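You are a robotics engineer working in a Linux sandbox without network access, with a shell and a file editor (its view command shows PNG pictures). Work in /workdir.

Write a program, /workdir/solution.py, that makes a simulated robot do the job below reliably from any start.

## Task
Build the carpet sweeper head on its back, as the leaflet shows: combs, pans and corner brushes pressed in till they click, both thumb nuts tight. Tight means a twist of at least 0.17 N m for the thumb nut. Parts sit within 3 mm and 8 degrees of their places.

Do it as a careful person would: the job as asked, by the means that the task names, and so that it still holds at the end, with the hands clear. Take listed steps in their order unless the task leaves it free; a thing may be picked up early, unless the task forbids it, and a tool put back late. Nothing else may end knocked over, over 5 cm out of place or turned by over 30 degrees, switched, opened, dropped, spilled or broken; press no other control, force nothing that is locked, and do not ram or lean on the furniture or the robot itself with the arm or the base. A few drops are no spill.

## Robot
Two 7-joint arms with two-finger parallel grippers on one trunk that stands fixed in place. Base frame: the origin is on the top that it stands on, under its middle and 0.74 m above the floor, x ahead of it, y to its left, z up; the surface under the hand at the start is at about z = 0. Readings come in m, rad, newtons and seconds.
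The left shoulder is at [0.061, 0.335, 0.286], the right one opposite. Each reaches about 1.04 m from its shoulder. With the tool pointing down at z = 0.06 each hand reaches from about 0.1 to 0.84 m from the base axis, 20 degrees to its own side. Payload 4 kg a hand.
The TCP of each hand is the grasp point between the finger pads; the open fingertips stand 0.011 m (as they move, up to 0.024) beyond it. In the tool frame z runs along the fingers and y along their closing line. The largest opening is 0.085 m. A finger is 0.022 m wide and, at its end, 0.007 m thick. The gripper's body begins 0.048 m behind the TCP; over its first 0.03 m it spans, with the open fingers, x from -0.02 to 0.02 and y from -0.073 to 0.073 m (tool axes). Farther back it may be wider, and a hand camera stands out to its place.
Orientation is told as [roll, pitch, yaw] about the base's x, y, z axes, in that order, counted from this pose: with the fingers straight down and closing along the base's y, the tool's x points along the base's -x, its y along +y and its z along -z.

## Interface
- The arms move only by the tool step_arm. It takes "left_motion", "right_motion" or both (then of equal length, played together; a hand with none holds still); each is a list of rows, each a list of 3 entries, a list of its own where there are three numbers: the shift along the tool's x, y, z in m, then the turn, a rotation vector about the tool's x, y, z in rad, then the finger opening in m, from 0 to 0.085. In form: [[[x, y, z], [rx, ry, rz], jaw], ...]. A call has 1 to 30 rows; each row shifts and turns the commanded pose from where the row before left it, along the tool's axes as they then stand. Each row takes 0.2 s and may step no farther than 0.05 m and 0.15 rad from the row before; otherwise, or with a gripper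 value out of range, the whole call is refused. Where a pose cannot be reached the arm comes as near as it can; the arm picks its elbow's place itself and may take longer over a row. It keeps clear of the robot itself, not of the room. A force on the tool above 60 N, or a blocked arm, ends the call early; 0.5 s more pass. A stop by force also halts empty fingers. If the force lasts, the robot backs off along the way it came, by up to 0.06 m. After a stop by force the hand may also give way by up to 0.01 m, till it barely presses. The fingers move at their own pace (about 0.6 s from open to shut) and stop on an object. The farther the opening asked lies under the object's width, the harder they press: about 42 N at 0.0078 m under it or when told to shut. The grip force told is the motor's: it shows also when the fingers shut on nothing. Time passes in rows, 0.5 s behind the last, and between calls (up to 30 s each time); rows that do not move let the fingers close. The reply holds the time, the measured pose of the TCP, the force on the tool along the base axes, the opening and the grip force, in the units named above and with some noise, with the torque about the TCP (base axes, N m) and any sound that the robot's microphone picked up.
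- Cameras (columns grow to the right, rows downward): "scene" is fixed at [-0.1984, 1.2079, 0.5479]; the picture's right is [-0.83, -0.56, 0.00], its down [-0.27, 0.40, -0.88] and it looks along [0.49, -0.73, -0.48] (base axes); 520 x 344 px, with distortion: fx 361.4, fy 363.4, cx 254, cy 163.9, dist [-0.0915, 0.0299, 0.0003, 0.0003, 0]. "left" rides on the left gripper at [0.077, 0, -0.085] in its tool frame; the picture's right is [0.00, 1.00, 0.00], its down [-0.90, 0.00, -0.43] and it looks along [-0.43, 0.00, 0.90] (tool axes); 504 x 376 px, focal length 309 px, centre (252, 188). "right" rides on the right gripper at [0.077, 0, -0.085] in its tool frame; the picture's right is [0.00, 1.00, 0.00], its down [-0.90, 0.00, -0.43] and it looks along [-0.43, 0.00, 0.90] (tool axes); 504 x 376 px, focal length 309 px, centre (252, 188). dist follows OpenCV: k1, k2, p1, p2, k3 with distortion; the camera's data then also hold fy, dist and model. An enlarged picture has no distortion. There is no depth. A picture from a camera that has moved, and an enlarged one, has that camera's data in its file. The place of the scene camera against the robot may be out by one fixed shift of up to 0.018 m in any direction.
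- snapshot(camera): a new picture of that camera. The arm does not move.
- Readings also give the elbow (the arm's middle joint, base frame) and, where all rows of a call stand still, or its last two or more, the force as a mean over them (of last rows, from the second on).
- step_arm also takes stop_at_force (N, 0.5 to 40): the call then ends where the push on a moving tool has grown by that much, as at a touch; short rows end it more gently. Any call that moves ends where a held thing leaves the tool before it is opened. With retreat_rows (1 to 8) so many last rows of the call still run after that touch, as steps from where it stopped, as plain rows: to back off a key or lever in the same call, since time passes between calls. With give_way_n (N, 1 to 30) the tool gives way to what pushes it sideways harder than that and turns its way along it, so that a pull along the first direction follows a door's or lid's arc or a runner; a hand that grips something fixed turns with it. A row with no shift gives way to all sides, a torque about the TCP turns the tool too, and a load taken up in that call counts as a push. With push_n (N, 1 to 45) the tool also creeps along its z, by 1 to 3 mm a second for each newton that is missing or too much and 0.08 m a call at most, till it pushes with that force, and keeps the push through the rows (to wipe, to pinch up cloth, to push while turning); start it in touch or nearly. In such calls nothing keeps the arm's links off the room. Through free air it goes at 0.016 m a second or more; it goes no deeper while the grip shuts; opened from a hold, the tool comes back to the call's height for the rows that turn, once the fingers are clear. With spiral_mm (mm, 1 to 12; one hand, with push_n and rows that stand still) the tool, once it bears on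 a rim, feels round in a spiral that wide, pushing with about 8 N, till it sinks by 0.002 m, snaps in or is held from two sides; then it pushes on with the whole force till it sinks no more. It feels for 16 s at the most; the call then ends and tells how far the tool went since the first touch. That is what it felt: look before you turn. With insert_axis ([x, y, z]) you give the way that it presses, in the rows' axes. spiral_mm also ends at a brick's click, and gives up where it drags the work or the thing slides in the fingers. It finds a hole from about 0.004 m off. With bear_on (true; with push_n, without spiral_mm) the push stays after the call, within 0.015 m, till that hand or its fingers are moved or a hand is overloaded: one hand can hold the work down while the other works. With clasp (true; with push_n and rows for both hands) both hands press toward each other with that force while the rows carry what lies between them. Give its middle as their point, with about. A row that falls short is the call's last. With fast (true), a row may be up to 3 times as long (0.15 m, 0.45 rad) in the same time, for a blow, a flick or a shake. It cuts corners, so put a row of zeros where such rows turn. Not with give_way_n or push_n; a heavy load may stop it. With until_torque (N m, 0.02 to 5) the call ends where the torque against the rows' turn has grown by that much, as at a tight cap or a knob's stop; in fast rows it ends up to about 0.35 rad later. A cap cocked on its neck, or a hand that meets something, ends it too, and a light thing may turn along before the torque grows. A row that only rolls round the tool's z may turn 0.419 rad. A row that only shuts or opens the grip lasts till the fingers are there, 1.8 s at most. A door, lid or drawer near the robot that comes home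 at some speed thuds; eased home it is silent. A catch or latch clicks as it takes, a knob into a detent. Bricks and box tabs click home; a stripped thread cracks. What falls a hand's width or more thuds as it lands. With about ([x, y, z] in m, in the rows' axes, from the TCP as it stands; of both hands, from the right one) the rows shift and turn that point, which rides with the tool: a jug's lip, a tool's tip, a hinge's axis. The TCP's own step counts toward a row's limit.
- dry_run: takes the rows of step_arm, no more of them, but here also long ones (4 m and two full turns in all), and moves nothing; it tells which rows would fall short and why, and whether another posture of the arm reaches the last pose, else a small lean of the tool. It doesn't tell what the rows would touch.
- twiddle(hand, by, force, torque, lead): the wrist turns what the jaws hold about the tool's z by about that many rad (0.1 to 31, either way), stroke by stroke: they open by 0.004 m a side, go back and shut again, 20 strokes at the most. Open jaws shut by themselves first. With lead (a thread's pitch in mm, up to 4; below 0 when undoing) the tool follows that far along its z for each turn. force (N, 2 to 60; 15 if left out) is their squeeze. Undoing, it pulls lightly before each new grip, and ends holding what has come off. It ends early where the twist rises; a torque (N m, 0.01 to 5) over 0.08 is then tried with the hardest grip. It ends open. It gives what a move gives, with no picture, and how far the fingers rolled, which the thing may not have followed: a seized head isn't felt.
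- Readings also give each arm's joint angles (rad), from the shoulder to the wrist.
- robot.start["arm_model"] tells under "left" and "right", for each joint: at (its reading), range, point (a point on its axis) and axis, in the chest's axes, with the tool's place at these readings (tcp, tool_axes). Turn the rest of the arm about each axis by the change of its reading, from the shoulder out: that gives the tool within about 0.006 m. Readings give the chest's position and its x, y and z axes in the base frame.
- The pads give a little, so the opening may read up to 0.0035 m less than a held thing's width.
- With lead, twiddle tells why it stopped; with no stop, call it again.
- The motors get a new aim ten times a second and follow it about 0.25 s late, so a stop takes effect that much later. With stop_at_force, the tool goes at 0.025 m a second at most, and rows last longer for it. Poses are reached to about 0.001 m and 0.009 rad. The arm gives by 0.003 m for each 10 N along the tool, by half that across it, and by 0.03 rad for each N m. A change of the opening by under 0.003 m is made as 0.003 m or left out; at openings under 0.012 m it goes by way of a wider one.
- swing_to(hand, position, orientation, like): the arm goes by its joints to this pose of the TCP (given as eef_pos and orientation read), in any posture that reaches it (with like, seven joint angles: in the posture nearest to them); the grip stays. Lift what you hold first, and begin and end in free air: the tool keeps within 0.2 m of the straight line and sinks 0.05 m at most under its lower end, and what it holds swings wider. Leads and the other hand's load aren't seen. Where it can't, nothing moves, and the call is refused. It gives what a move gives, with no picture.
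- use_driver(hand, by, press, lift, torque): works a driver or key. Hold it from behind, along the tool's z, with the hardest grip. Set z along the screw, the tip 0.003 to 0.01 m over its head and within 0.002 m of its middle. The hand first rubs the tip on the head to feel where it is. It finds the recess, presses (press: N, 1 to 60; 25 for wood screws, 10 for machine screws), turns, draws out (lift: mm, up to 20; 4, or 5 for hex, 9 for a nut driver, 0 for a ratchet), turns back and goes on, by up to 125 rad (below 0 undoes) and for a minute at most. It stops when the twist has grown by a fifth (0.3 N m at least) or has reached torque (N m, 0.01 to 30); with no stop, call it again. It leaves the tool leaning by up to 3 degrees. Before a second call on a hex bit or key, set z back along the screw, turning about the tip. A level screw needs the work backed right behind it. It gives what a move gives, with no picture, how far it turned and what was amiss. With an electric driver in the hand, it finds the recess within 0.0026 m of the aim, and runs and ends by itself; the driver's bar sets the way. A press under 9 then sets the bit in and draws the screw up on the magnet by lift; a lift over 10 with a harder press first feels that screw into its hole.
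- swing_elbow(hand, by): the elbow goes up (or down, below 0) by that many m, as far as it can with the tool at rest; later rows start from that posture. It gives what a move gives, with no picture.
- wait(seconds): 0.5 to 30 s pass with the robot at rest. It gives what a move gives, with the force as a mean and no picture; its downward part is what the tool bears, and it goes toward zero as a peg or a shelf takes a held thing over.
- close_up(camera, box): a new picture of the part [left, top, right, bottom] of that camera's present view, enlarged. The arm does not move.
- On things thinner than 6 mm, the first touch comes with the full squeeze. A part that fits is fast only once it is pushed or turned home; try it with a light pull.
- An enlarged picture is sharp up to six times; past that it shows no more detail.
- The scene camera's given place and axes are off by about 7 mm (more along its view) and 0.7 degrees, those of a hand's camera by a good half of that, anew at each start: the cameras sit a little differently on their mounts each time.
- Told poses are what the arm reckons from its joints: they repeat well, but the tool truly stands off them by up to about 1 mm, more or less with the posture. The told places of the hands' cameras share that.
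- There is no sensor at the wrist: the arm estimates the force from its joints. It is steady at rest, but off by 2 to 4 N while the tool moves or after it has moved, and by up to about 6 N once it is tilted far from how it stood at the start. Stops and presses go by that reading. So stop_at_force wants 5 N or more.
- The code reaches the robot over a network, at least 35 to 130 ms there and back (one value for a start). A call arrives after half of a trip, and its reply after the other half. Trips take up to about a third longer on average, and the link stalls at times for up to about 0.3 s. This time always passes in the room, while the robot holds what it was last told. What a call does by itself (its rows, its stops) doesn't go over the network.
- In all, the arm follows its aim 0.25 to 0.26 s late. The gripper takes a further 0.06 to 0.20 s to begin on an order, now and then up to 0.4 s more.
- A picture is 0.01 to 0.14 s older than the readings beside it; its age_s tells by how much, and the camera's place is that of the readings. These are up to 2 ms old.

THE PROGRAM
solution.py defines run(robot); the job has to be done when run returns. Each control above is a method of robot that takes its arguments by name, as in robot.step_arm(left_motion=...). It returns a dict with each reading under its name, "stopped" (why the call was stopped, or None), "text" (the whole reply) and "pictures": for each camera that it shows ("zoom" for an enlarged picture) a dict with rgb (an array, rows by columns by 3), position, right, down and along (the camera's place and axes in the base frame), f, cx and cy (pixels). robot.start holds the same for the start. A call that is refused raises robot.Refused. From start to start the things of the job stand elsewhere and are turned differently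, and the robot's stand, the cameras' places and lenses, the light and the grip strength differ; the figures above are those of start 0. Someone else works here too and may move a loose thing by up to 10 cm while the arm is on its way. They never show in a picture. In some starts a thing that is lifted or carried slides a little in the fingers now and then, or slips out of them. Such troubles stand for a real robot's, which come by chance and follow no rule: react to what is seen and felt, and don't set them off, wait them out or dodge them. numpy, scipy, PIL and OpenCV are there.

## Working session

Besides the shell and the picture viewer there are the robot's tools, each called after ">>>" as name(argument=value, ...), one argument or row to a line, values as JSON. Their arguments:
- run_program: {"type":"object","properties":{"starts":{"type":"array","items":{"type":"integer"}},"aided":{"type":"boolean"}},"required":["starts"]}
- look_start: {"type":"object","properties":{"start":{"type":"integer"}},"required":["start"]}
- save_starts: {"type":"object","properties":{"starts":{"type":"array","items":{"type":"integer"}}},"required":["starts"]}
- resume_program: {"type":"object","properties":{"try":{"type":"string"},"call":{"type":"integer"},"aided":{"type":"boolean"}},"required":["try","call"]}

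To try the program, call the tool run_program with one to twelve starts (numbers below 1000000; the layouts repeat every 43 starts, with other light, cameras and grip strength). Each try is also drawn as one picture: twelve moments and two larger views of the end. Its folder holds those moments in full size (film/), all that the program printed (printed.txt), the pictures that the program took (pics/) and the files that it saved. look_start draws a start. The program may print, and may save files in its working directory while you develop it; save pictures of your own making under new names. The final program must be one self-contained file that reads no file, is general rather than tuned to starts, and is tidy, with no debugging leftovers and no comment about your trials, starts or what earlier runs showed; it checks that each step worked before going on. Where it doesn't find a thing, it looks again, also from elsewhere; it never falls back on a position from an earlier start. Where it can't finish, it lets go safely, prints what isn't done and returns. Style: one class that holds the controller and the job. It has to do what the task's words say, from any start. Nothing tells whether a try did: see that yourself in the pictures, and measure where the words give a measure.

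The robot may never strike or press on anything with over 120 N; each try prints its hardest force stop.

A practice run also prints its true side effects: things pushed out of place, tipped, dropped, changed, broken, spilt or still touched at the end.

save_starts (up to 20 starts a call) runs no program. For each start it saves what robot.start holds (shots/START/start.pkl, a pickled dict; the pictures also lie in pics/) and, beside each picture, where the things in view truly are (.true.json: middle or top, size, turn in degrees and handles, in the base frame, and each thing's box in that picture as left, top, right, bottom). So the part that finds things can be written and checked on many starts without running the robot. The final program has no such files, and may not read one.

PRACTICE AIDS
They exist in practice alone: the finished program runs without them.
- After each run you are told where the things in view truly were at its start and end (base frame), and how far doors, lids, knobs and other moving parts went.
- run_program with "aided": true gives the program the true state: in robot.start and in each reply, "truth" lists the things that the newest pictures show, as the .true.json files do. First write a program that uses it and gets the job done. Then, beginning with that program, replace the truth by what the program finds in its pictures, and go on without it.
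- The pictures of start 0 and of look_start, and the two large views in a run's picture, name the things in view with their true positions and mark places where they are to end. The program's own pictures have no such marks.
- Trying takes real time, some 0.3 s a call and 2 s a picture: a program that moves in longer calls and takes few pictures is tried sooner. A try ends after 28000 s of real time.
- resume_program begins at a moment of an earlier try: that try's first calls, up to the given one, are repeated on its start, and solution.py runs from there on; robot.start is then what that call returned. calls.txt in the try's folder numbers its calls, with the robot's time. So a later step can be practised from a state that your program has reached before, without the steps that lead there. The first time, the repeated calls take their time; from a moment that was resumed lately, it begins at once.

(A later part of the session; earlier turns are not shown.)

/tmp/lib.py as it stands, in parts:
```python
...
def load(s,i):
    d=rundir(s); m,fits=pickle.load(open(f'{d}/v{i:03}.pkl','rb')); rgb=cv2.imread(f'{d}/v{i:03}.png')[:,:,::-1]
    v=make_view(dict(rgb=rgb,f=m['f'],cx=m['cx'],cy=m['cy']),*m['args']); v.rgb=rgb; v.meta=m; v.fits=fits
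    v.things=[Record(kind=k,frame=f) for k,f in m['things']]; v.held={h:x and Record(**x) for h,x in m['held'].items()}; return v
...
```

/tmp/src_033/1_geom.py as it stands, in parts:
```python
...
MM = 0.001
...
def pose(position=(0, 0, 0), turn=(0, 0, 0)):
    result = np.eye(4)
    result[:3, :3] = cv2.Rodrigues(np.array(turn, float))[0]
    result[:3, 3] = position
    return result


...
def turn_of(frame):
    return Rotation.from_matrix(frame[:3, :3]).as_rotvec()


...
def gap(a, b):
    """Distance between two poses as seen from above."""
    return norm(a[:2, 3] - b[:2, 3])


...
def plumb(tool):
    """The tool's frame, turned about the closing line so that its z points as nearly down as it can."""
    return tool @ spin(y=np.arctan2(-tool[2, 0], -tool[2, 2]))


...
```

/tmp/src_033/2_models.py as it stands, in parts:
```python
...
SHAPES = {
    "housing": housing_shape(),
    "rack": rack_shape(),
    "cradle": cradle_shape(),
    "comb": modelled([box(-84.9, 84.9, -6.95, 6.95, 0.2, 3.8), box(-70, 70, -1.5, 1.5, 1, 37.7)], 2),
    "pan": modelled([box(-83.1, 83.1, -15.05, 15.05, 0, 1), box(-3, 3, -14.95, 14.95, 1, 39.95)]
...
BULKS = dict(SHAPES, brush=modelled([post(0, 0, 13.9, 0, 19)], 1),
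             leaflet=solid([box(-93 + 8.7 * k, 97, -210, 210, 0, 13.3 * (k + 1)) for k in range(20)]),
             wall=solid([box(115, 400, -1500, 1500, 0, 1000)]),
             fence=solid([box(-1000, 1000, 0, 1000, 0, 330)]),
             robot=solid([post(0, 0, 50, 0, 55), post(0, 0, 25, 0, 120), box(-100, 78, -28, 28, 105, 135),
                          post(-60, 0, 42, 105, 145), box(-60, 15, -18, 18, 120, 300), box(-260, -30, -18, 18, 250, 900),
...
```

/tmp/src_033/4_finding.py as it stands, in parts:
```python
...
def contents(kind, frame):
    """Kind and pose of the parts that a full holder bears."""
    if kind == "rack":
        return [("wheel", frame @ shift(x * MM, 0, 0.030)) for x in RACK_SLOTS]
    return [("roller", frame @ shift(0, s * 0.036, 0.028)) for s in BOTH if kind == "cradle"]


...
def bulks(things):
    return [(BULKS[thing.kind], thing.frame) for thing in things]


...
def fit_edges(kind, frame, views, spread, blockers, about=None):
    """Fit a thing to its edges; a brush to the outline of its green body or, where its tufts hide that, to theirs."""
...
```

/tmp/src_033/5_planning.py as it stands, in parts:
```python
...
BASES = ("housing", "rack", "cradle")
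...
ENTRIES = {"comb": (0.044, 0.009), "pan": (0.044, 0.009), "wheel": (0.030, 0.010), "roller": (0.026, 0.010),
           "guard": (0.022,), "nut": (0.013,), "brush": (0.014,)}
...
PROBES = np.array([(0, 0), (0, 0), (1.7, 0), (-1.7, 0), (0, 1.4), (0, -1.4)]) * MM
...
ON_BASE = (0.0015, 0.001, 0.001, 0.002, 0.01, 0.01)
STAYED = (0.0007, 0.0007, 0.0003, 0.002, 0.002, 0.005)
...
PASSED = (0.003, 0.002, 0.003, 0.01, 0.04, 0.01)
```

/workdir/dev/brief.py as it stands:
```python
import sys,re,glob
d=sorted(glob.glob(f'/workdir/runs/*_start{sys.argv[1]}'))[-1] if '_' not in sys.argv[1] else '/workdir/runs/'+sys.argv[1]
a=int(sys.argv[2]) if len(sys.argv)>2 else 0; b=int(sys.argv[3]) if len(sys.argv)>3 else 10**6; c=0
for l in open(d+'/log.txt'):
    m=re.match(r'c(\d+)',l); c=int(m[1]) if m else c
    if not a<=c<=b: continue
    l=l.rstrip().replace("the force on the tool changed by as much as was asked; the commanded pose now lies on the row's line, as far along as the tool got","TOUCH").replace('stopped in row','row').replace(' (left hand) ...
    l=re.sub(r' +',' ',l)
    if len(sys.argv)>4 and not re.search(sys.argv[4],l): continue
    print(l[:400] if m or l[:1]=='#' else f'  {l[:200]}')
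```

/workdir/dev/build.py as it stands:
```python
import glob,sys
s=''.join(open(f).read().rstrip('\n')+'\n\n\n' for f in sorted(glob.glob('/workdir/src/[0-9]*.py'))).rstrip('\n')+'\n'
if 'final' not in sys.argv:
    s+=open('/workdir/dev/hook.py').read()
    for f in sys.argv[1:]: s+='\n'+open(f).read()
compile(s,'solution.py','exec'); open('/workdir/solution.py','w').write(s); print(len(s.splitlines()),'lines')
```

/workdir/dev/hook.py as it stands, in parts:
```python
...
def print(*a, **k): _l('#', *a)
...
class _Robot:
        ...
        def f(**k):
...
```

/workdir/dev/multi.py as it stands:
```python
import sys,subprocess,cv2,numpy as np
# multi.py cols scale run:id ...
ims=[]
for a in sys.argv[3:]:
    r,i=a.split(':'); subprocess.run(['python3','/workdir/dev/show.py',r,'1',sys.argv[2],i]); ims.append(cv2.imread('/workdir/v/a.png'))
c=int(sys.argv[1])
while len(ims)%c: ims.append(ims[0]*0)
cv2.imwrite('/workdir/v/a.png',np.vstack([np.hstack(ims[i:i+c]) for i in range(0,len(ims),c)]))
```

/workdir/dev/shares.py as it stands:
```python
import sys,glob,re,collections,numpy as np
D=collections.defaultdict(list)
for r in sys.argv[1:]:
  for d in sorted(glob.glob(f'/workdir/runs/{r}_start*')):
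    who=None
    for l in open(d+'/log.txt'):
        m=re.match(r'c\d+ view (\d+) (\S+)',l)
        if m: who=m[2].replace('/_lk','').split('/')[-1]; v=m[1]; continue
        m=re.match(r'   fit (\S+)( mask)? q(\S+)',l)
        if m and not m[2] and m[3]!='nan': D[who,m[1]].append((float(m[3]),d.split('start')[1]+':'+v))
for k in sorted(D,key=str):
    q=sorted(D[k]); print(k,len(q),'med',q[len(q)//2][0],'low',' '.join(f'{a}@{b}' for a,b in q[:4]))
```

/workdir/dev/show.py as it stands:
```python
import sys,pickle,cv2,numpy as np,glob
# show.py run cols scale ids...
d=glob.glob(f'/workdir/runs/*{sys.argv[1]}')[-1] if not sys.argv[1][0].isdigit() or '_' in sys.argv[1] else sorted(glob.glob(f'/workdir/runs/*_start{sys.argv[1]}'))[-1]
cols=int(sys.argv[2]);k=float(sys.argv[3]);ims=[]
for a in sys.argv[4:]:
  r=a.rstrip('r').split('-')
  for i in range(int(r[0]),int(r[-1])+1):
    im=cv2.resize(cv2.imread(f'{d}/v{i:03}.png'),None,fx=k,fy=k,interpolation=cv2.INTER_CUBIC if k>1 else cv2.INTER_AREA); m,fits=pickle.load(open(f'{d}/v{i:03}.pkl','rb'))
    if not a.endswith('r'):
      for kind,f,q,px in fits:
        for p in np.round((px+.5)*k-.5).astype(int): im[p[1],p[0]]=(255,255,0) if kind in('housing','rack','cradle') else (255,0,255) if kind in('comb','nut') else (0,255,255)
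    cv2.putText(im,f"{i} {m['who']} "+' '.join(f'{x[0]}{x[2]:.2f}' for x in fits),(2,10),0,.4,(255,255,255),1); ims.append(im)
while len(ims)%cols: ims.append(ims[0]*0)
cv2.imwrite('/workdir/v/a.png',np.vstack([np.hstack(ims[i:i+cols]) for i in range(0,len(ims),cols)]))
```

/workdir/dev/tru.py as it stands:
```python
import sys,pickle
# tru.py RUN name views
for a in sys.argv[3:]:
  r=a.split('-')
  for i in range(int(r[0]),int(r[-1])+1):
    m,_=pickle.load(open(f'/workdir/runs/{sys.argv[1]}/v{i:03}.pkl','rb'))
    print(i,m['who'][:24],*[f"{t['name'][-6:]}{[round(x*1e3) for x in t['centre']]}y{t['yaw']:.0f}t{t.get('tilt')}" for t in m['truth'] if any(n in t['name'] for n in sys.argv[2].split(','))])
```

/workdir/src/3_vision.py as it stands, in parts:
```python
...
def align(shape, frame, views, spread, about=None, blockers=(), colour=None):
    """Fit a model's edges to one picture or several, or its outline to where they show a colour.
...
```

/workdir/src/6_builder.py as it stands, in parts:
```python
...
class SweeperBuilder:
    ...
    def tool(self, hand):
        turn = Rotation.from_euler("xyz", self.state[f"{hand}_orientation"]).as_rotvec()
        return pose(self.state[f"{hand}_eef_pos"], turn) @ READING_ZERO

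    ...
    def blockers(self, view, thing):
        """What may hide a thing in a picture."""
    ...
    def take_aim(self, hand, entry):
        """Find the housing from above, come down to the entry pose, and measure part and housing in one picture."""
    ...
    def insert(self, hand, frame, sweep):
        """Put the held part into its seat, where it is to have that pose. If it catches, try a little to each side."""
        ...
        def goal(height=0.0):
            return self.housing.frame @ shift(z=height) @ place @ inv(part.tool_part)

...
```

View /workdir/v/a.png

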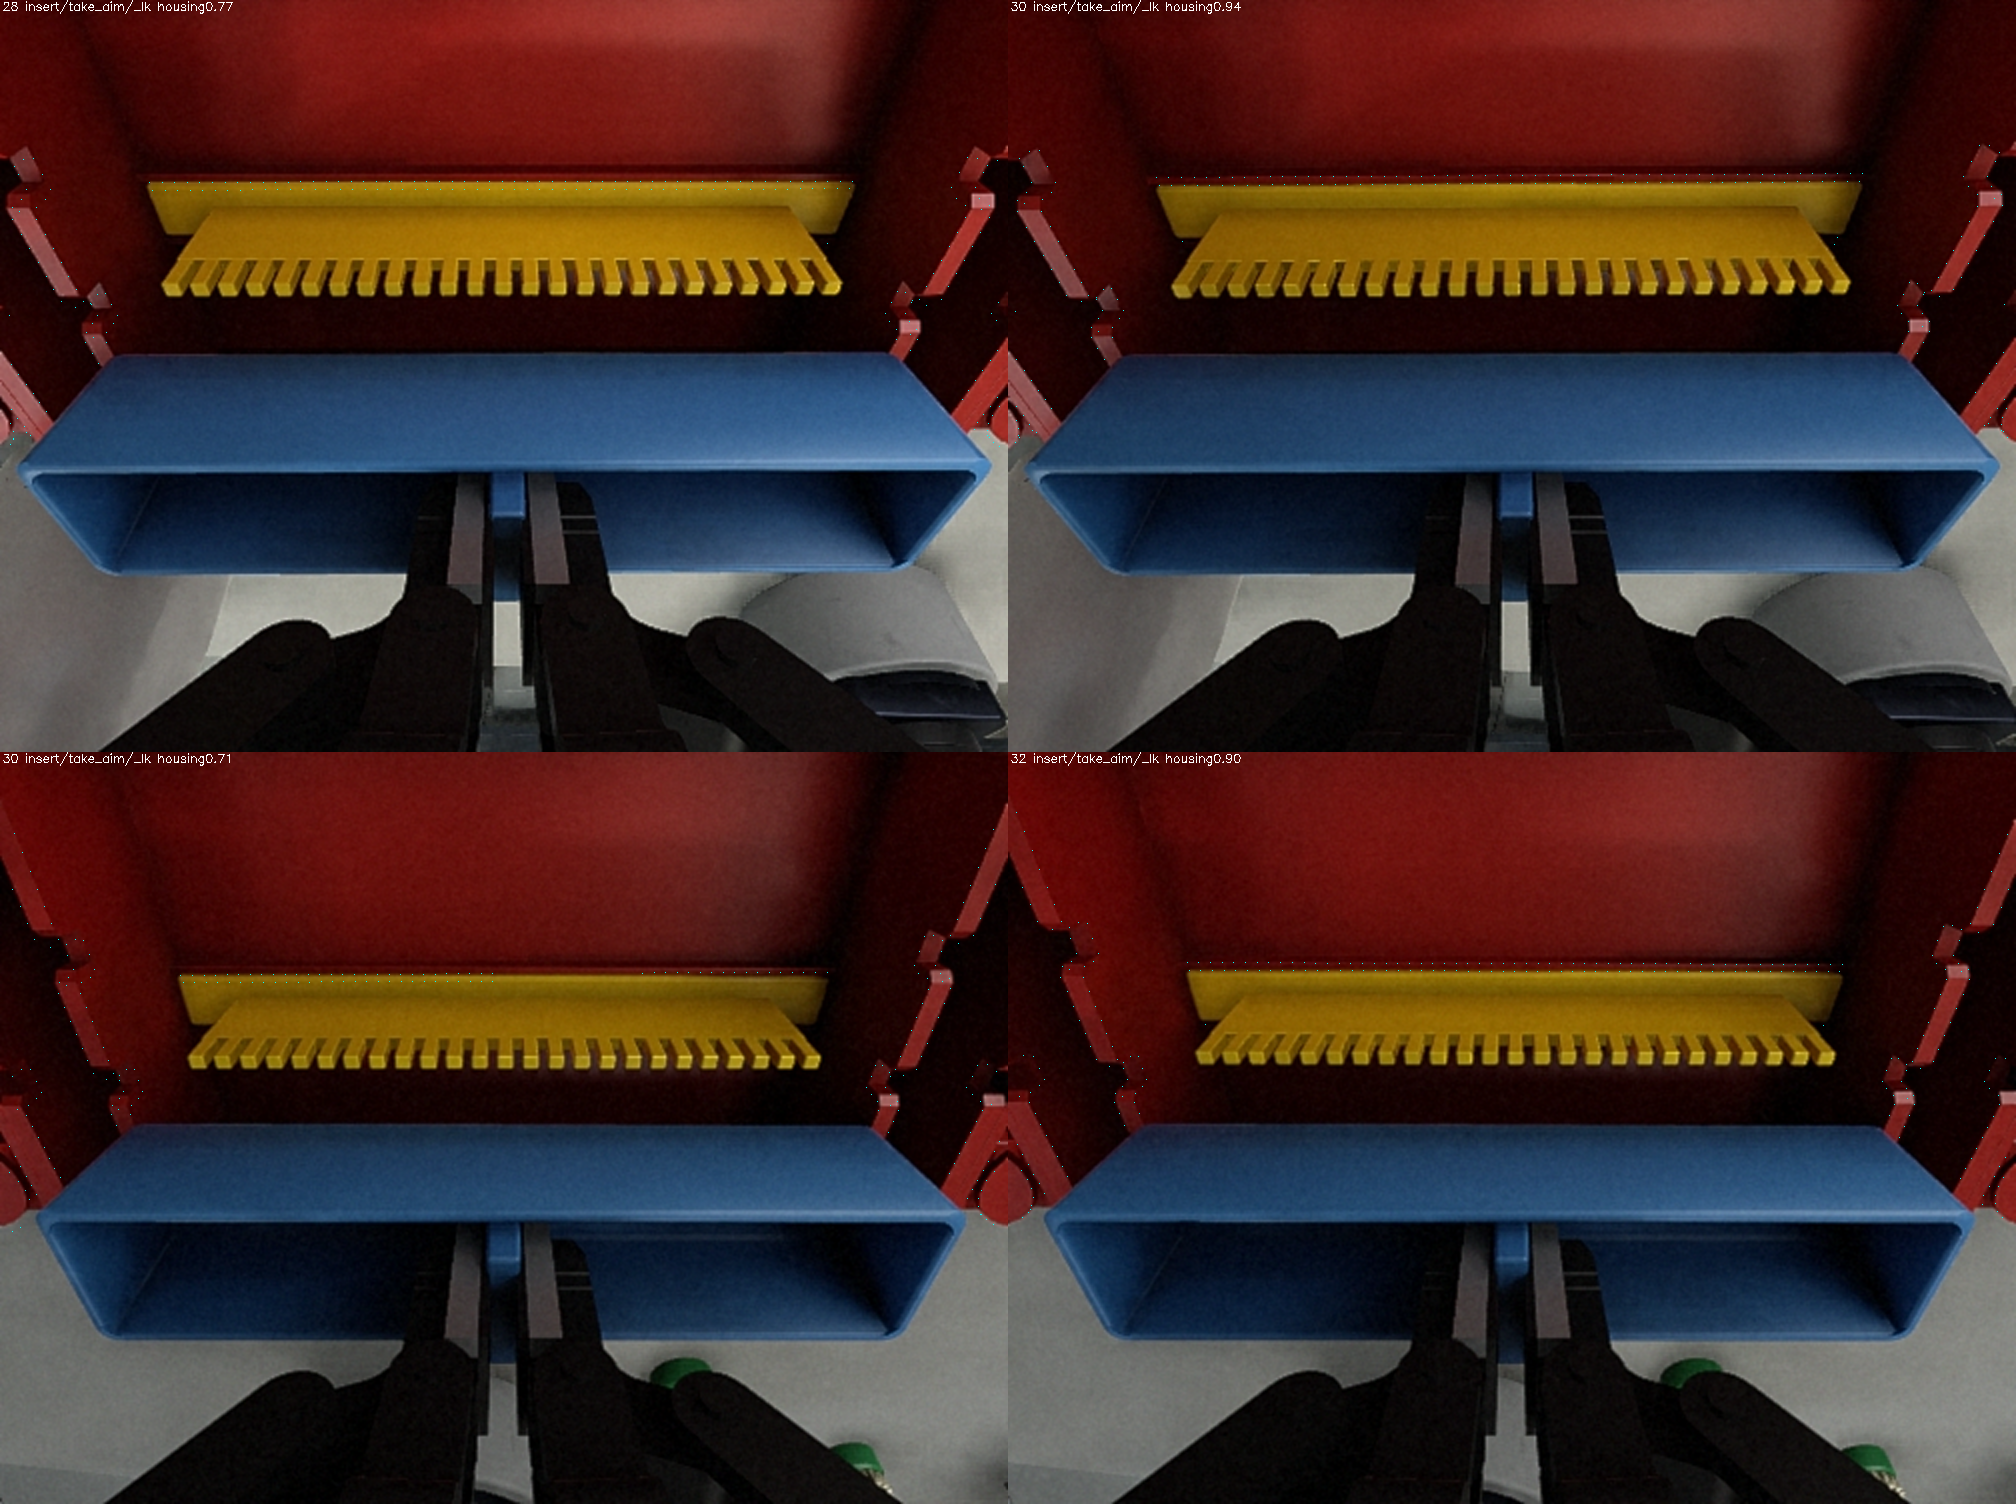

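```bash
cd /workdir && cat > dev/t_stay.py <<'E'
"""Second picture of take_aim: compare ways of fitting the housing."""
import sys; sys.path.insert(0,'/workdir/dev'); from lib import *
import re
for d in sorted(glob.glob(f'/workdir/runs/{sys.argv[1]}_start*')):
    txt=open(d+'/log.txt').read(); r=d.split('/')[-1]
    for m in re.finditer(r'view (\d+) insert/take_aim/_lk\n((?:   fit.*\n)+)',txt):
        if 'mask' in m[2]: continue
        v=load(r,int(m[1])); H=[t for t in v.things if t.kind=='housing'][0]
        bl=bulks([t for t in v.things if t is not H and gap(t.frame,H.frame)<.25])+[(BULKS[x.kind],v.tool@x.tool_part) for x in v.held.values() if x]
        fits=[align(SHAPES['housing'],H.frame,[v],np.multiply(STAYED,k),None,bl) for k in (1,.4)]
        fits.append(align(SHAPES['housing'],fits[1][0],[v],np.multiply(STAYED,.4),None,bl))
        D=[(f[:3,3]-H.frame[:3,3])*1e3 for f,q in fits]
        if norm(D[0][:2]-D[1][:2])>.5 or norm(D[0][:2])>1: print(r,m[1],[x.kind for x in v.held.values() if x][0],*[f'{np.round(x,1)} {q:.2f} |' for x,(f,q) in zip(D,fits)])
E
OMP_NUM_THREADS=1 python3 dev/t_stay.py 033
```

```text
033_start16 18 comb [0.1 0.9 0.5] 0.96 | [0.2 0.3 0.3] 0.95 | [0.2 0.4 0.5] 0.96 |
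033_start16 28 pan [-1.2  0.2  0.7] 0.94 | [-1.2  0.1  0.4] 0.90 | [-1.3  0.2  0.6] 0.94 |
033_start16 51 wheel [-0.9  1.2  0.1] 0.87 | [-0.9  1.1  0.1] 0.89 | [-0.9  1.2  0.1] 0.88 |
033_start16 107 brush [-0.8  0.7  0.5] 0.92 | [-0.7  1.   0.2] 0.91 | [-0.8  1.   0.3] 0.92 |
033_start16 122 brush [ 0.2 -0.8 -0.5] 0.81 | [ 0.  -0.3 -0.1] 0.77 | [ 0.1 -0.5 -0.2] 0.79 |
033_start17 89 nut [ 0.1 -1.1  0. ] 0.85 | [ 0.1 -1.   0. ] 0.84 | [ 0.1 -1.1  0. ] 0.86 |
033_start17 100 brush [-1.4 -0.3  0.3] 0.87 | [-1.1 -0.6  0.1] 0.87 | [-1.3 -0.5  0.2] 0.87 |
033_start17 110 brush [-0.  -1.  -0.5] 0.79 | [ 0.1 -0.4 -0.1] 0.78 | [ 0.1 -0.7 -0.3] 0.78 |
033_start23 59 roller [3.  0.3 0.6] 0.94 | [0.4 0.  0.5] 0.32 | [0.7 0.1 1. ] 0.45 |
033_start25 98 brush [ 0.9 -0.3 -0. ] 0.97 | [0.2 0.  0. ] 0.97 | [0.3 0.1 0. ] 0.97 |
033_start26 13 comb [ 0.6 -1.6  0.7] 0.64 | [0.2 0.4 0.5] 0.83 | [0.1 0.5 0.7] 0.81 |
033_start26 30 pan [-1.4 -0.3  0.2] 0.74 | [ 0.3 -0.1  0.1] 0.86 | [ 0.3 -0.1  0.1] 0.85 |
033_start26 32 pan [-1.9 -0.5  0.3] 0.75 | [ 0.  -0.1  0.2] 0.89 | [ 0.  -0.1  0.3] 0.89 |
033_start27 18 comb [-1.1  0.1 -0. ] 0.90 | [-1.1  0.1  0. ] 0.88 | [-1.1  0.1 -0. ] 0.90 |
033_start28 33 comb [-1.2  0.1 -0.7] 0.87 | [0.  0.  0.4] 0.80 | [-0.1  0.   0.8] 0.92 |
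033_start28 45 pan [-1.   0.  -0.1] 0.84 | [-1.  0.  0.] 0.81 | [-1.  0.  0.] 0.82 |
033_start28 73 wheel [-1.2 -0.2  0.1] 0.86 | [-1.2 -0.1  0.1] 0.87 | [-1.3 -0.2  0.1] 0.87 |
033_start28 79 roller [0.2 1.2 0.3] 0.90 | [-0.   1.2  0.1] 0.91 | [0.  1.2 0.1] 0.90 |
033_start28 127 brush [-1.1  0.   0.2] 0.79 | [-0.7 -0.2  0.1] 0.80 | [-0.9 -0.1  0.1] 0.76 |
033_start29 106 brush [-1.4 -0.5 -0.2] 0.90 | [-1.2 -0.6 -0.1] 0.80 | [-1.4 -0.6 -0.1] 0.90 |
```

```bash
cd /workdir && python3 - <<'E'
import sys; sys.path.insert(0,'dev'); from ed import sub
sub(4,"""def likeness(kind, frame, views):""",'''def best_fit(kind, guesses, view, blockers, about=None):
    """Of the fits from several guesses, each a pose and its spread, the one that has the most edges in place."""
    return max((fit_edges(kind, frame, [view], spread, blockers, about) for frame, spread in guesses), key=lambda fit: fit[1])


def likeness(kind, frame, views):''')
sub(6,"""        fits = [fit_edges(part.kind, start, [view], np.multiply(PASSED, doubt), blockers, self.tool(giver))
                for start, doubt in ((expected, 1), (outline, 0.3))]
        part.frame, share = max(fits, key=lambda fit: fit[1])
""","""        guesses = (expected, PASSED), (outline, np.multiply(PASSED, 0.3))
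        part.frame, share = best_fit(part.kind, guesses, view, blockers, self.tool(giver))
""",
"""        frame, share = fit_edges("housing", self.housing.frame, [view], STAYED, self.blockers(view, self.housing))
""","""        guesses = [(self.housing.frame, np.multiply(STAYED, doubt)) for doubt in (1, 0.4)]
        frame, share = best_fit("housing", guesses, view, self.blockers(view, self.housing))
""",
'''        """Put the held part into its seat, where it is to have that pose. If it catches, try a little to each side."""
''','''        """Put the held part into its seat, where it is to have that pose.

        If it catches, try again a little aside: away from the end that was tipped up in the fingers, or else to each side.
        """
''',
"""        for probe in PROBES:
            self.take_aim(hand, lambda: goal(entry))
""","""        for count, probe in enumerate(PROBES):
            before = part.tool_part
            self.take_aim(hand, lambda: goal(entry))
            tipping = turn_of(part.tool_part @ inv(before))[1]
            aside = aside - (np.sign(tipping) * 1.3 * MM, 0) if count and abs(tipping) > 0.025 else probe
""",
"pose(plumb(goal())[:3, :2] @ probe)","pose(plumb(goal())[:3, :2] @ aside)",
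"""        entry = ENTRIES[part.kind][0]
""","""        entry, aside = ENTRIES[part.kind][0], PROBES[0]
""")
sub(5,"(0, 0), (1.7, 0), (-1.7, 0), (0, 1.4), (0, -1.4)]","(0, 0), (1.5, 0), (-1.5, 0), (0, 1.4), (0, -1.4)]")
E
python3 dev/brief.py 033_start27 398 414 | cut -c1-200; python3 dev/tru.py 033_start27 guard 70 71 72 73 74;python3 dev/brief.py 033_start30 245 251 | cut -c1-200; python3 dev/tru.py 033_start30 wheel 42 43 44; python3 dev/brief.py 033_start28 565 574 | cut -c1-200
```

```text
c398 t636 l insert/confirm/back_off n3 [330.2 264.5 173.2] F [-0.5, -0.8, 0.9] o84.7 g0
c399 view 70 insert/confirm/_lk
   fit housing mask q0.88 [ 0.7 0.4 -0.1] [0. 0. 0.1]
   fit housing q0.92 [-0.2 -0.2 -0.1] [ 0. -0. -0.2]
   fit housing mask q0.86 [ 0.8 0.4 -0. ] [0. 0. 0.2]
   fit housing q0.92 [-0.3 -0.2 -0.2] [ 0. -0.1 -0.2]
   fit guard q0.93 [0.1 0.1 0.2] [ 0. -0. -0.1]
c401 t643 l take/travel n20 [ 336.5 -300.5 141. ] F [0.1, -1.6, 0.4] o85.3 g0
c402 view 71 take/_lk
   fit guard mask q0.56 [-1.5 0.5 0.6] [ 0. -0. -0.1]
   fit guard q0.98 [0.3 0. 0.2] [ 0. -0. 0.2]
   fit guard mask q0.56 [-1.5 0.5 0.6] [ 0. -0. -0.1]
   fit guard q0.97 [0.3 0.1 0.2] [ 0. -0. 0.2]
c404 t645 l take/stand_off n5 [ 336.4 -311.4 65.8] F [-0.81, -0.83, 0.32] o35.4 g0
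c405 view 72 take/_lk
   fit guard mask q0.39 [ 0.4 -0.1 -0.1] [-0. -0. -0.1]
   fit guard q0.96 [-0. 0.5 0.5] [ 0. -0. 0.2]
   fit guard mask q0.39 [ 0.4 -0.1 -0. ] [-0. -0. -0.1]
   fit guard q0.96 [-0. 0.5 0.5] [ 0. -0. 0.2]
c406 t647 l take/grip/settle n2 [ 335.7 -310.9 65.6] F [0.1, -0.3, 0.6] o35.4 g0
c407 t649 l take/grip/feel n9 [ 334.5 -316.7 26.7] F [-0.8, -1.7, 0.3] o35.4 g0
c408 t651 l grip/shut/set_jaw n2 [ 335. -316.5 26.9] F [-1.0, -0.67, 0.25] o0.0 g33
# Trouble: the fingers did not shut on the guard.
c409 t652 l withdraw/set_jaw n2 [ 335. -316.5 26.8] F [-1.09, -0.37, 0.26] o12.9 g0
c410 t654 l withdraw n4 [ 335.1 -309.9 71.5] F [-0.6, -0.9, 0.5] o12.9 g0
c412 t657 l take/travel n5 [ 341. -270.4 140.3] F [1.6, -0.2, 1.4] o84.7 g0
c413 view 73 take/_lk
   fit guard mask q0.00 [0. 0. 0.] [0. 0. 0.]
   fit guard q0.00 [0. 0. 0.] [0. 0. 0.]
   fit guard mask q0.10 [-47.3 12.1 0.1] [ 0. -0. -0.9]
   fit guard q0.12 [ 6.6 -1. -0. ] [-0. 0. 0.]
# Trouble: the guard is not in its place.
c414 t660 l withdraw n4 [ 341. -270.5 185.1] F [-0.3, 0.0, 0.1] o84.7 g0
70 insert/confirm/_lk  guard[335, -318, 4]y-8t0  guard[313, 264, 48]y-87t0
71 take/_lk  guard[335, -318, 4]y-8t0  guard[313, 264, 48]y-87t0
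72 take/_lk  guard[335, -318, 4]y-8t0  guard[313, 264, 48]y-87t0
73 take/_lk  guard[263, -311, 4]y-8t0  guard[313, 264, 48]y-87t0
74 sweep/look_at/_lk  guard[263, -311, 4]y-8t0  guard[313, 264, 48]y-87t0
c245 t383 r let_go/release/back_off n5 [316.4 160.9 117.3] F [-0.1, 0.8, 0.6] o18.7 g0
c246 t384 r insert/confirm/back_off n3 [316.5 160.7 177.3] F [0.0, 1.0, 0.7] o85.1 g0
c247 view 42 insert/confirm/_lk
   fit housing mask q0.82 [-0.1 -0.4 -0.2] [ 0.2 -0. -0.2]
   fit housing q0.73 [0.1 0.5 0.2] [-0. 0. 0.1]
   fit housing mask q0.84 [-0.2 -0.4 -0.2] [ 0.2 -0. -0.2]
   fit housing q0.73 [0.1 0.5 0.2] [-0. 0. 0.1]
   fit wheel q0.71 [-0.1 -0.4 0.8] [ 0. -0.2 -0.5]
c249 t390 r take/travel n8 [189.4 -11.1 172.1] F [-0.1, 0.6, 2.3] o85.1 g0
c250 view 43 take/_lk
   fit rack mask q0.94 [ 0.2 -0.2 0.4] [0.1 0.1 0.1]
   fit rack q0.80 [-0.1 -0. -0.2] [ 0. 0. -0.1]
   fit rack mask q0.92 [ 0.2 -0.2 0.4] [0.1 0.1 0. ]
   fit rack q0.81 [-0.1 -0. -0.1] [ 0. 0. -0.1]
   fit wheel q0.49 [ 0.2 0.5 -0.1] [-0. 0. 0.3]
# Trouble: the wheel is not in its place.
c251 t393 r withdraw n4 [204.9 -13.1 214.4] F [-0.3, 0.7, -0.2] o85.1 g0
42 insert/confirm/_lk  guard[355, 6, 4]y-24t0  guard[95, -184, 4]y71t0  wheel[316, 161, 40]y-93t11  wheel[138, -3, 30]y-99t11  wheel[130, -54, 30]y-99t11  wheel[325, 360, 40]y-93t4
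43 take/_lk  guard[355, 6, 4]y-24t0  guard[95, -184, 4]y71t0  wheel[316, 161, 40]y-93t11  wheel[138, -3, 30]y-99t11  wheel[130, -54, 30]y-99t11  wheel[325, 360, 40]y-93t4
44 sweep/look_at/_lk  guard[355, 6, 4]y-24t0  guard[95, -184, 4]y71t0  wheel[316, 161, 40]y-93t11  wheel[138, -3, 30]y-99t11  wheel[130, -54, 30]y-99t11  wheel[325, 360, 40]y-93t4
c565 t840 r take/grip/settle n2 [ 475.2 -140.1 26.5] F [-1.5, -1.0, 2.5] o32.4 g0
c566 t841 r take/grip/settle n2 [ 474.9 -139.8 26.1] F [-0.8, -1.0, 2.3] o32.4 g0
c567 t842 r take/grip/settle n2 [ 474.6 -139.5 26.2] F [-1.6, -0.6, 2.1] o32.4 g0
c568 t843 r grip/shut/set_jaw n2 [ 474.6 -139.5 26.3] F [-1.7, -0.44, 1.97] o24.8 g36
c569 view 101 take/grip/_lk
   fit nut q0.90 [ 0.3 -0. 0. ] [0. 0. 0.]
c570 t844 r n4 [ 474.8 -140. 56.9] F [-1.9, -0.6, -0.7] o24.8 g36
c572 t847 r insert/take_aim/travel n18 [ 475.3 -109.8 178.6] F [-1.6, 0.1, -0.1] o0.0 g29 heard: thud | row 6: the held thing left the tool
# Trouble: the nut slipped out of the right hand.
c573 t848 r withdraw/set_jaw n2 [ 475.5 -109.6 178.6] F [-1.79, -0.08, 0.29] o12.8 g0
c574 t850 r withdraw n4 [ 475.3 -109.9 223.8] F [-0.3, 0.3, 0.5] o12.8 g0
```

```bash
cd /workdir && python3 dev/shares.py 033 | cut -c1-200; python3 dev/tru.py 033_start30 wheel 43 >/dev/null; python3 dev/multi.py 2 1.5 033_start30:43 033_start30:48
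```

```text
('confirm', 'guard') 24 med 0.91 low 0.79@24:76 0.81@28:92 0.86@17:78 0.86@27:83
('confirm', 'housing') 242 med 0.88 low 0.57@17:54 0.63@17:54 0.73@30:42 0.73@30:42
('confirm', 'nut') 24 med 0.93 low 0.73@17:90 0.74@5:82 0.78@26:86 0.8@28:117
('confirm', 'roller') 25 med 0.73 low 0.4@16:62 0.53@24:64 0.59@23:66 0.59@28:86
('confirm', 'wheel') 48 med 0.71 low 0.58@24:46 0.58@28:62 0.61@24:40 0.62@23:54
('grip', 'brush') 44 med 0.58 low 0.46@16:105 0.48@17:103 0.48@28:120 0.48@29:99
('grip', 'comb') 27 med 0.93 low 0.59@28:13 0.71@5:16 0.77@26:11 0.83@27:16
('grip', 'guard') 24 med 0.91 low 0.74@16:81 0.83@17:69 0.83@28:95 0.85@16:87
('grip', 'housing') 1 med 1.0 low 1.0@30:86
('grip', 'nut') 27 med 0.96 low 0.88@23:81 0.89@5:79 0.9@28:101 0.91@23:90
('grip', 'pan') 24 med 0.75 low 0.62@17:21 0.66@17:26 0.71@25:26 0.71@30:21
('grip', 'roller') 25 med 0.64 low 0.49@28:83 0.53@26:59 0.58@16:69 0.59@17:57
('grip', 'wheel') 48 med 0.88 low 0.55@26:53 0.57@24:37 0.57@30:50 0.6@30:39
('hand_over', 'comb') 8 med 0.99 low 0.36@28:12 0.68@28:12 0.93@26:17 0.97@26:17
('look_at', 'housing') 3 med 0.86 low 0.86@30:87 0.86@30:87 0.87@16:66
('look_at', 'rack') 1 med 0.81 low 0.81@30:47
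('survey', '?') 24 med 0.87 low 0.78@17:4 0.81@24:8 0.82@26:8 0.82@30:8
('take', 'brush') 184 med 0.9 low 0.71@30:100 0.71@30:100 0.75@28:123 0.75@28:123
('take', 'comb') 104 med 0.91 low 0.55@28:10 0.55@28:10 0.61@26:15 0.65@26:15
('take', 'cradle') 96 med 0.94 low 0.79@26:58 0.8@17:56 0.8@26:58 0.81@23:56
('take', 'guard') 102 med 0.97 low 0.0@27:73 0.12@27:73 0.89@23:73 0.89@23:73
('take', 'housing') 4 med 0.94 low 0.81@30:85 0.91@30:85 0.94@30:84 0.94@30:84
('take', 'nut') 108 med 0.98 low 0.81@16:98 0.81@16:98 0.83@28:112 0.84@17:85
('take', 'pan') 100 med 0.83 low 0.0@29:22 0.0@29:22 0.71@28:47 0.73@28:46
('take', 'rack') 194 med 0.86 low 0.69@5:48 0.69@5:48 0.72@28:64 0.73@28:64
('take', 'roller') 50 med 0.79 low 0.58@16:68 0.58@28:82 0.63@5:60 0.66@26:58
('take', 'wheel') 97 med 0.72 low 0.49@30:43 0.55@30:37 0.58@20:48 0.59@30:54
('take_aim', '?') 485 med 0.88 low 0.46@24:39 0.48@24:39 0.55@30:82 0.58@30:82
('take_aim', 'housing') 681 med 0.88 low 0.57@23:71 0.59@17:77 0.59@20:69 0.59@23:58
```

View /workdir/v/a.png

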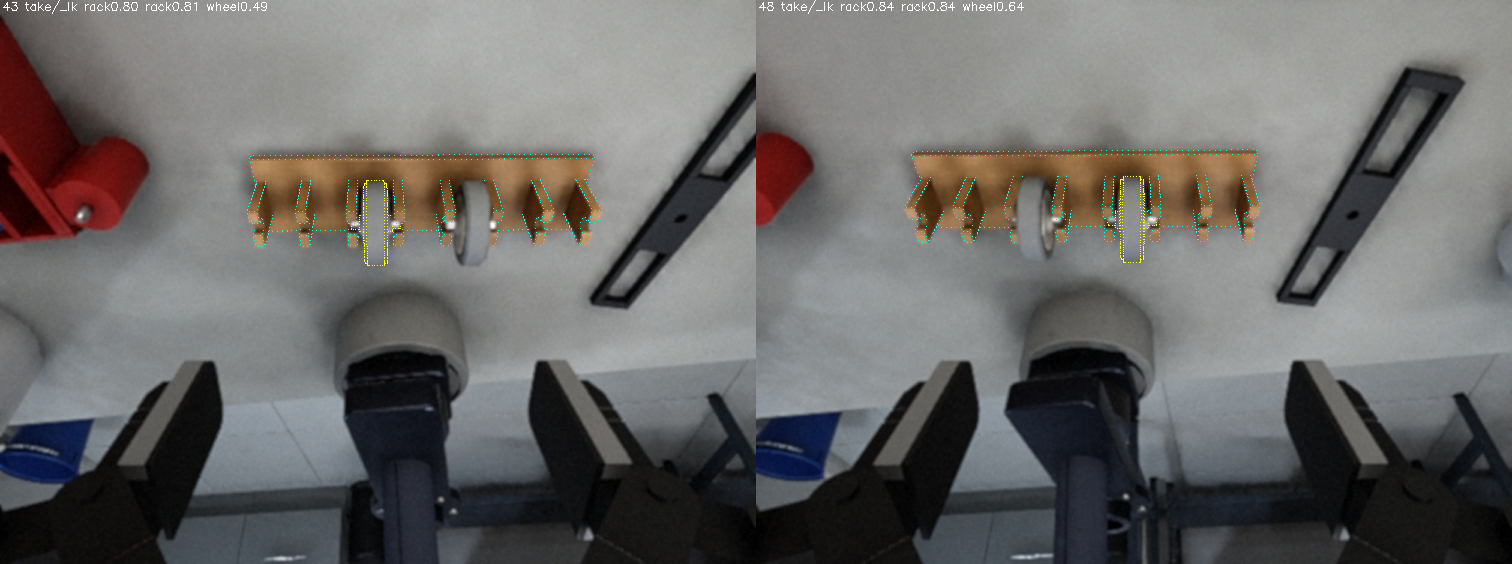

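```bash
cd /workdir && cat > /tmp/t_slot.py <<'E'
import sys; sys.path.insert(0,'/workdir/dev'); from lib import *
import re
R={'wheel':[],'roller':[]}
for d in sorted(glob.glob('/workdir/runs/033_start*')):
    for m in re.finditer(r'view (\d+) take/_lk',open(d+'/log.txt').read()):
        v=load(d.split('/')[-1],int(m[1]))
        if not v.fits or v.fits[-1][0] not in R or v.fits[0][0] not in BASES: continue
        base,f=v.fits[0][:2]; others=[t for t in v.things if t.kind in SHAPES and gap(t.frame,f)<.25 and t.kind!=base]
        for kind,fr in contents(base,f):
            if all(gap(t.frame,fr)>.012 for t in others) and gap(fr,v.fits[-1][1])<.08:
                R[kind].append(fit_edges(kind,fr,[v],ON_BASE,bulks(others)+[(BULKS[base],f)],fr)[1])
for k,r in R.items(): print(k,len(r),np.sort(r)[::-1][:12])
E
OMP_NUM_THREADS=1 python3 /tmp/t_slot.py
```

```text
wheel 73 [0.32 0.31 0.28 0.28 0.26 0.23 0.23 0.23 0.22 0.22 0.22 0.22]
roller 24 [0.21 0.16 0.14 0.14 0.13 0.12 0.12 0.12 0.11 0.11 0.08 0.07]
```

```bash
cd /workdir && python3 - <<'E'
import sys; sys.path.insert(0,'dev'); from ed import sub
sub(6,"""(0.3 if thing.kind == "brush" or thing.propped else 0.5)""","""(0.3 if thing.kind == "brush" or thing.propped else 0.4 if thing.base else 0.5)""")
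E
python3 dev/build.py final; python3 - <<'E'
import ast,re,collections
s=open('/workdir/solution.py').read(); t=ast.parse(s)
names=collections.Counter(re.findall(r'[A-Za-z_]\w*',s))
for n in ast.walk(t):
    if isinstance(n,ast.FunctionDef):
        if names[n.name]<2: print('unused fn',n.name)
        used={x.id for x in ast.walk(n) if isinstance(x,ast.Name) and isinstance(x.ctx,ast.Load)}
        for a in n.args.args:
            if a.arg not in used and a.arg not in('self','_'): print('unused arg',n.name,a.arg)
        for x in ast.walk(n):
            if isinstance(x,ast.Name) and isinstance(x.ctx,ast.Store) and x.id not in used and x.id!='_': print('unused var',n.name,x.id)
for n in t.body:
    if isinstance(n,ast.Assign):
        for x in ast.walk(n.targets[0]):
            if isinstance(x,ast.Name) and names[x.id]<2: print('unused const',x.id)
for k in re.findall(r'^            "(\w+)":',s,re.M): print(k,s.count(f'"{k}"'),end='; ')
print(); L=s.split('\n'); print(len(L),collections.Counter(len(l)//5*5 for l in L if len(l)>=115))
E
```

```text
2029 lines
unused fn __init__
red 3; yellow 3; wood 3; green 3; greenness 2; tufted 3; blue 2; dark 3; inked 2; bare 2; bristly 2; grey 2; brush 20; 
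2030 Counter({115: 44, 120: 31, 125: 13, 130: 6, 135: 4})
```

```bash
cd /workdir && awk 'length>120{print FILENAME":"FNR":"$0}' src/*.py | sed 's#src/##; s#_[a-z]*.py##'
```

```text
2:63:                          post(-60, 0, 42, 105, 145), box(-60, 15, -18, 18, 120, 300), box(-260, -30, -18, 18, 250, 900),
3:55:    return cv2.resize(depth.reshape(grid.shape[:2]).astype(np.float32), (columns, rows), interpolation=cv2.INTER_NEAREST)
3:78:            "greenness": 1.5 * excess_green / (cv2.dilate(excess_green, nearby) + 0.06 * cv2.dilate(value, nearby) + 0.01),
3:79:            "tufted": cv2.morphologyEx(green | speckled(view, value, strength < 0.45), cv2.MORPH_CLOSE, disc(view, 0.008)),
3:84:            "bristly": solidified(mottled(value, disc(view, 0.007), 0.22, 0.02) & (hue > 8) & (hue < 42) & (strength > 0.25),
3:86:            "grey": solidified(edged(view, value) & (strength < 0.22) & (value > 0.25 * around), disc(view, 0), disc(view, 0.007))}
4:12:    """A thing on the table, on a base, or propped anyhow. It has a seat once built in, and knows where it was missed."""
4:25:    rest = max((resting(kind, s * tilt) for tilt in TILTS.get(kind, [0]) for s in BOTH), key=lambda rest: rest[2, :3] @ frame[2, :3])
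4:62:    """Near the best trial, turned each way, the place where the inside points show the colour and the outside ones don't."""
4:144:    for place, score in best_places(views, colour, *probes(kind, tilt), trials, (0.15 * shape.radius,) * 2 + (0.12,), turns):
4:176:    return max((fit_edges(kind, frame, [view], spread, blockers, about) for frame, spread in guesses), key=lambda fit: fit[1])
4:205:    away = np.array([norm(blob.mean(0) - project(seen.view, point)) * norm(point - eye) / seen.view.f for blob in seen.blobs])
4:210:    """For each pose, how much of the part would show where its colour doesn't, plus how much of the blob is left over."""
4:217:    spare = np.sqrt(np.maximum(((pixels ** 2).sum(2)[..., None] - 2 * pixels @ some.T).min(1) + (some ** 2).sum(1), 0)) * scale
4:223:    """From these poses, narrow down on the one at which a part best covers the blobs; sights are (evidence, blob) pairs."""
4:258:        shares.append((np.nansum(inside) / max(15, np.isfinite(inside).sum(), 0.7 * len(inside)), explained.sum() / max(1, len(ends))))
4:282:        option.rank = option.quality + 0.02 * option.frame[2, 2] - 0.06 * propped + right_way_up(kind, option.frame, views)
4:286:    sights = [(seen, blob_near(seen, point, shape.radius + 0.012)) for seen in (evidence(kind, view, things) for view in views)]
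4:305:    body, tufts = (coverage(views, "green", apply(frame, filling[side * (filling[:, 2] - 0.01) > 0])[None])[0] for side in BOTH)
4:318:    trials = np.random.default_rng(3).uniform(-1, 1, (3000, 3)) * (0.15, 0.15, 0.5) + (*housing[:2, 3], 0) + (0.31, 0, 0)
5:8:DETOURS = sorted(product((0, 0.04, 0.1, 0.2, 0.3), (0, 0.05, 0.1, 0.17, 0.25, -0.06), (0, 0.07, -0.07), (0, 0.07, -0.07)),
5:65:    corners = [in_span(np.r_[end[0] - inward, end[1] + aside / end[0], top, end[3:5] * max(0, 1 - (top - end[2]) / 0.25), end[5]],
5:101:            costs += 5 * crosses(BULKS[thing.kind], apply(inv(thing.frame), cameras[:, :3, 3]), apply(inv(thing.frame), point), 0.015)
5:128:        for points, easy, limit in ((hand.fingers, 0.002, 0.0005), (hand.links, 0.02, 0.003), (hand.body, 0.045, 0.002)):
5:178:    + grips("guard", [(0, y, 4) for y in (-55, 55)], [turn @ LENGTHWISE for turn in tipped(PI / 2)], 7.6, [2], LEANS[1::2], 4, cost=2),
5:182:    "housing": grips("housing", [(x, s * 96.4, 42) for x in (0, -50, 50) for s in BOTH], [ACROSS], 3.2, [10, 4], LEANS, 4)
5:196:VARIANTS = {"comb": ABOUT_X, "pan": ABOUT_X, "guard": [np.eye(4)], "roller": [np.eye(4)], "nut": ABOUT_X[:2] + tipped(PI / 2),
5:209:    """A cost for each tool pose that is near one at which something went wrong for that hand, and more if it is alike."""
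5:255:        around = [Record(kind=thing.kind, frame=move @ thing.frame) if thing is housing or thing.base is housing else thing
5:286:        cost = grip.cost + repeats(hand, here[None], shunned) + sum(strain(hand, tool) for tool in (here, there, shift(z=0.05) @ here))
5:309:        costs = (strain(giver, giving) + strain(taker, taking) + excess(apart, 0.42, 0.25) + repeats(taker, taking, shunned)
5:312:            cost = costs[k] + crowding(giving[k], given.width, 0.04, things) + crowding(taking[k], grip.width, 0.04, things)
5:348:        if cost + costs[k] < np.inf and best_grip(kind, [frames[k, 0], *onward], things, (), takers, ways).cost < np.inf:
5:368:TIPPED_RESTS = {"brush": [resting("brush", PI / 2), resting("brush", PI)], "nut": [resting("nut", PI / 2), resting("nut", PI)],
6:56:            rows += [[(way @ pose(turn=turn * k / count)[:3, :3] / count).tolist(), (turn / count).tolist(), self.jaw[hand]]
6:125:        """The shortest way to the goal, at carrying height or over it, that clears the things and suits the arm; or None."""
6:193:        return [thing for thing in self.things if thing is not but and not (thing.lost or thing.base and thing.base.lost)]
6:289:        posts = [(hand, lookout(hand, bearing, radius)) for radius in (0.43, 0.66) for hand in HANDS for bearing in BEARINGS]
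6:305:                    found.append(new_thing(kind, min(sighting.frame @ HALF_TURNS, key=lambda at: norm(turn_of(inv(at) @ thing.frame)))))
6:330:                niches += [new_thing(kind, frame, base) for part, frame in contents(base.kind, base.frame) if part == kind]
6:347:            frame, quality = fit_edges(thing.kind, thing.frame, [view], np.multiply(PROPPED, (1, 1, 0.15, 0.6, 0.6, 0.6)), blockers)
6:381:            plans[-1].cost += 8 + min(5, best_grip(kind, [place], others, self.shunned, [OTHER[hand]], SEATING[kind]).cost)
6:442:        frame, share = fit_edges(part.kind, expected, [view], TUMBLED if part.propped else GRIPPED, blockers, plumb(view.tool))
6:509:        return next(filter(None, (find_meeting(giver, given, kind, grip, self.placed(), self.shunned) for grip in ranked[:12])), None)
6:536:            self.go(hand, plan.goal @ inv(upright(housing.frame)) @ self.tool(hand), pace=0.05, rest=2, stop_at_force=25)
6:592:        If it catches, try again a little aside: away from the end that was tipped up in the fingers, or else to each side.
6:671:        """Run the held nut down its stud until it bears the torque thrice in a row. The fingertips keep off the guard."""
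6:694:        nut.goal, others = min(seats, key=lambda seat: gap(self.housing.frame @ seat.place, nut.frame)), self.placed(nut)
```

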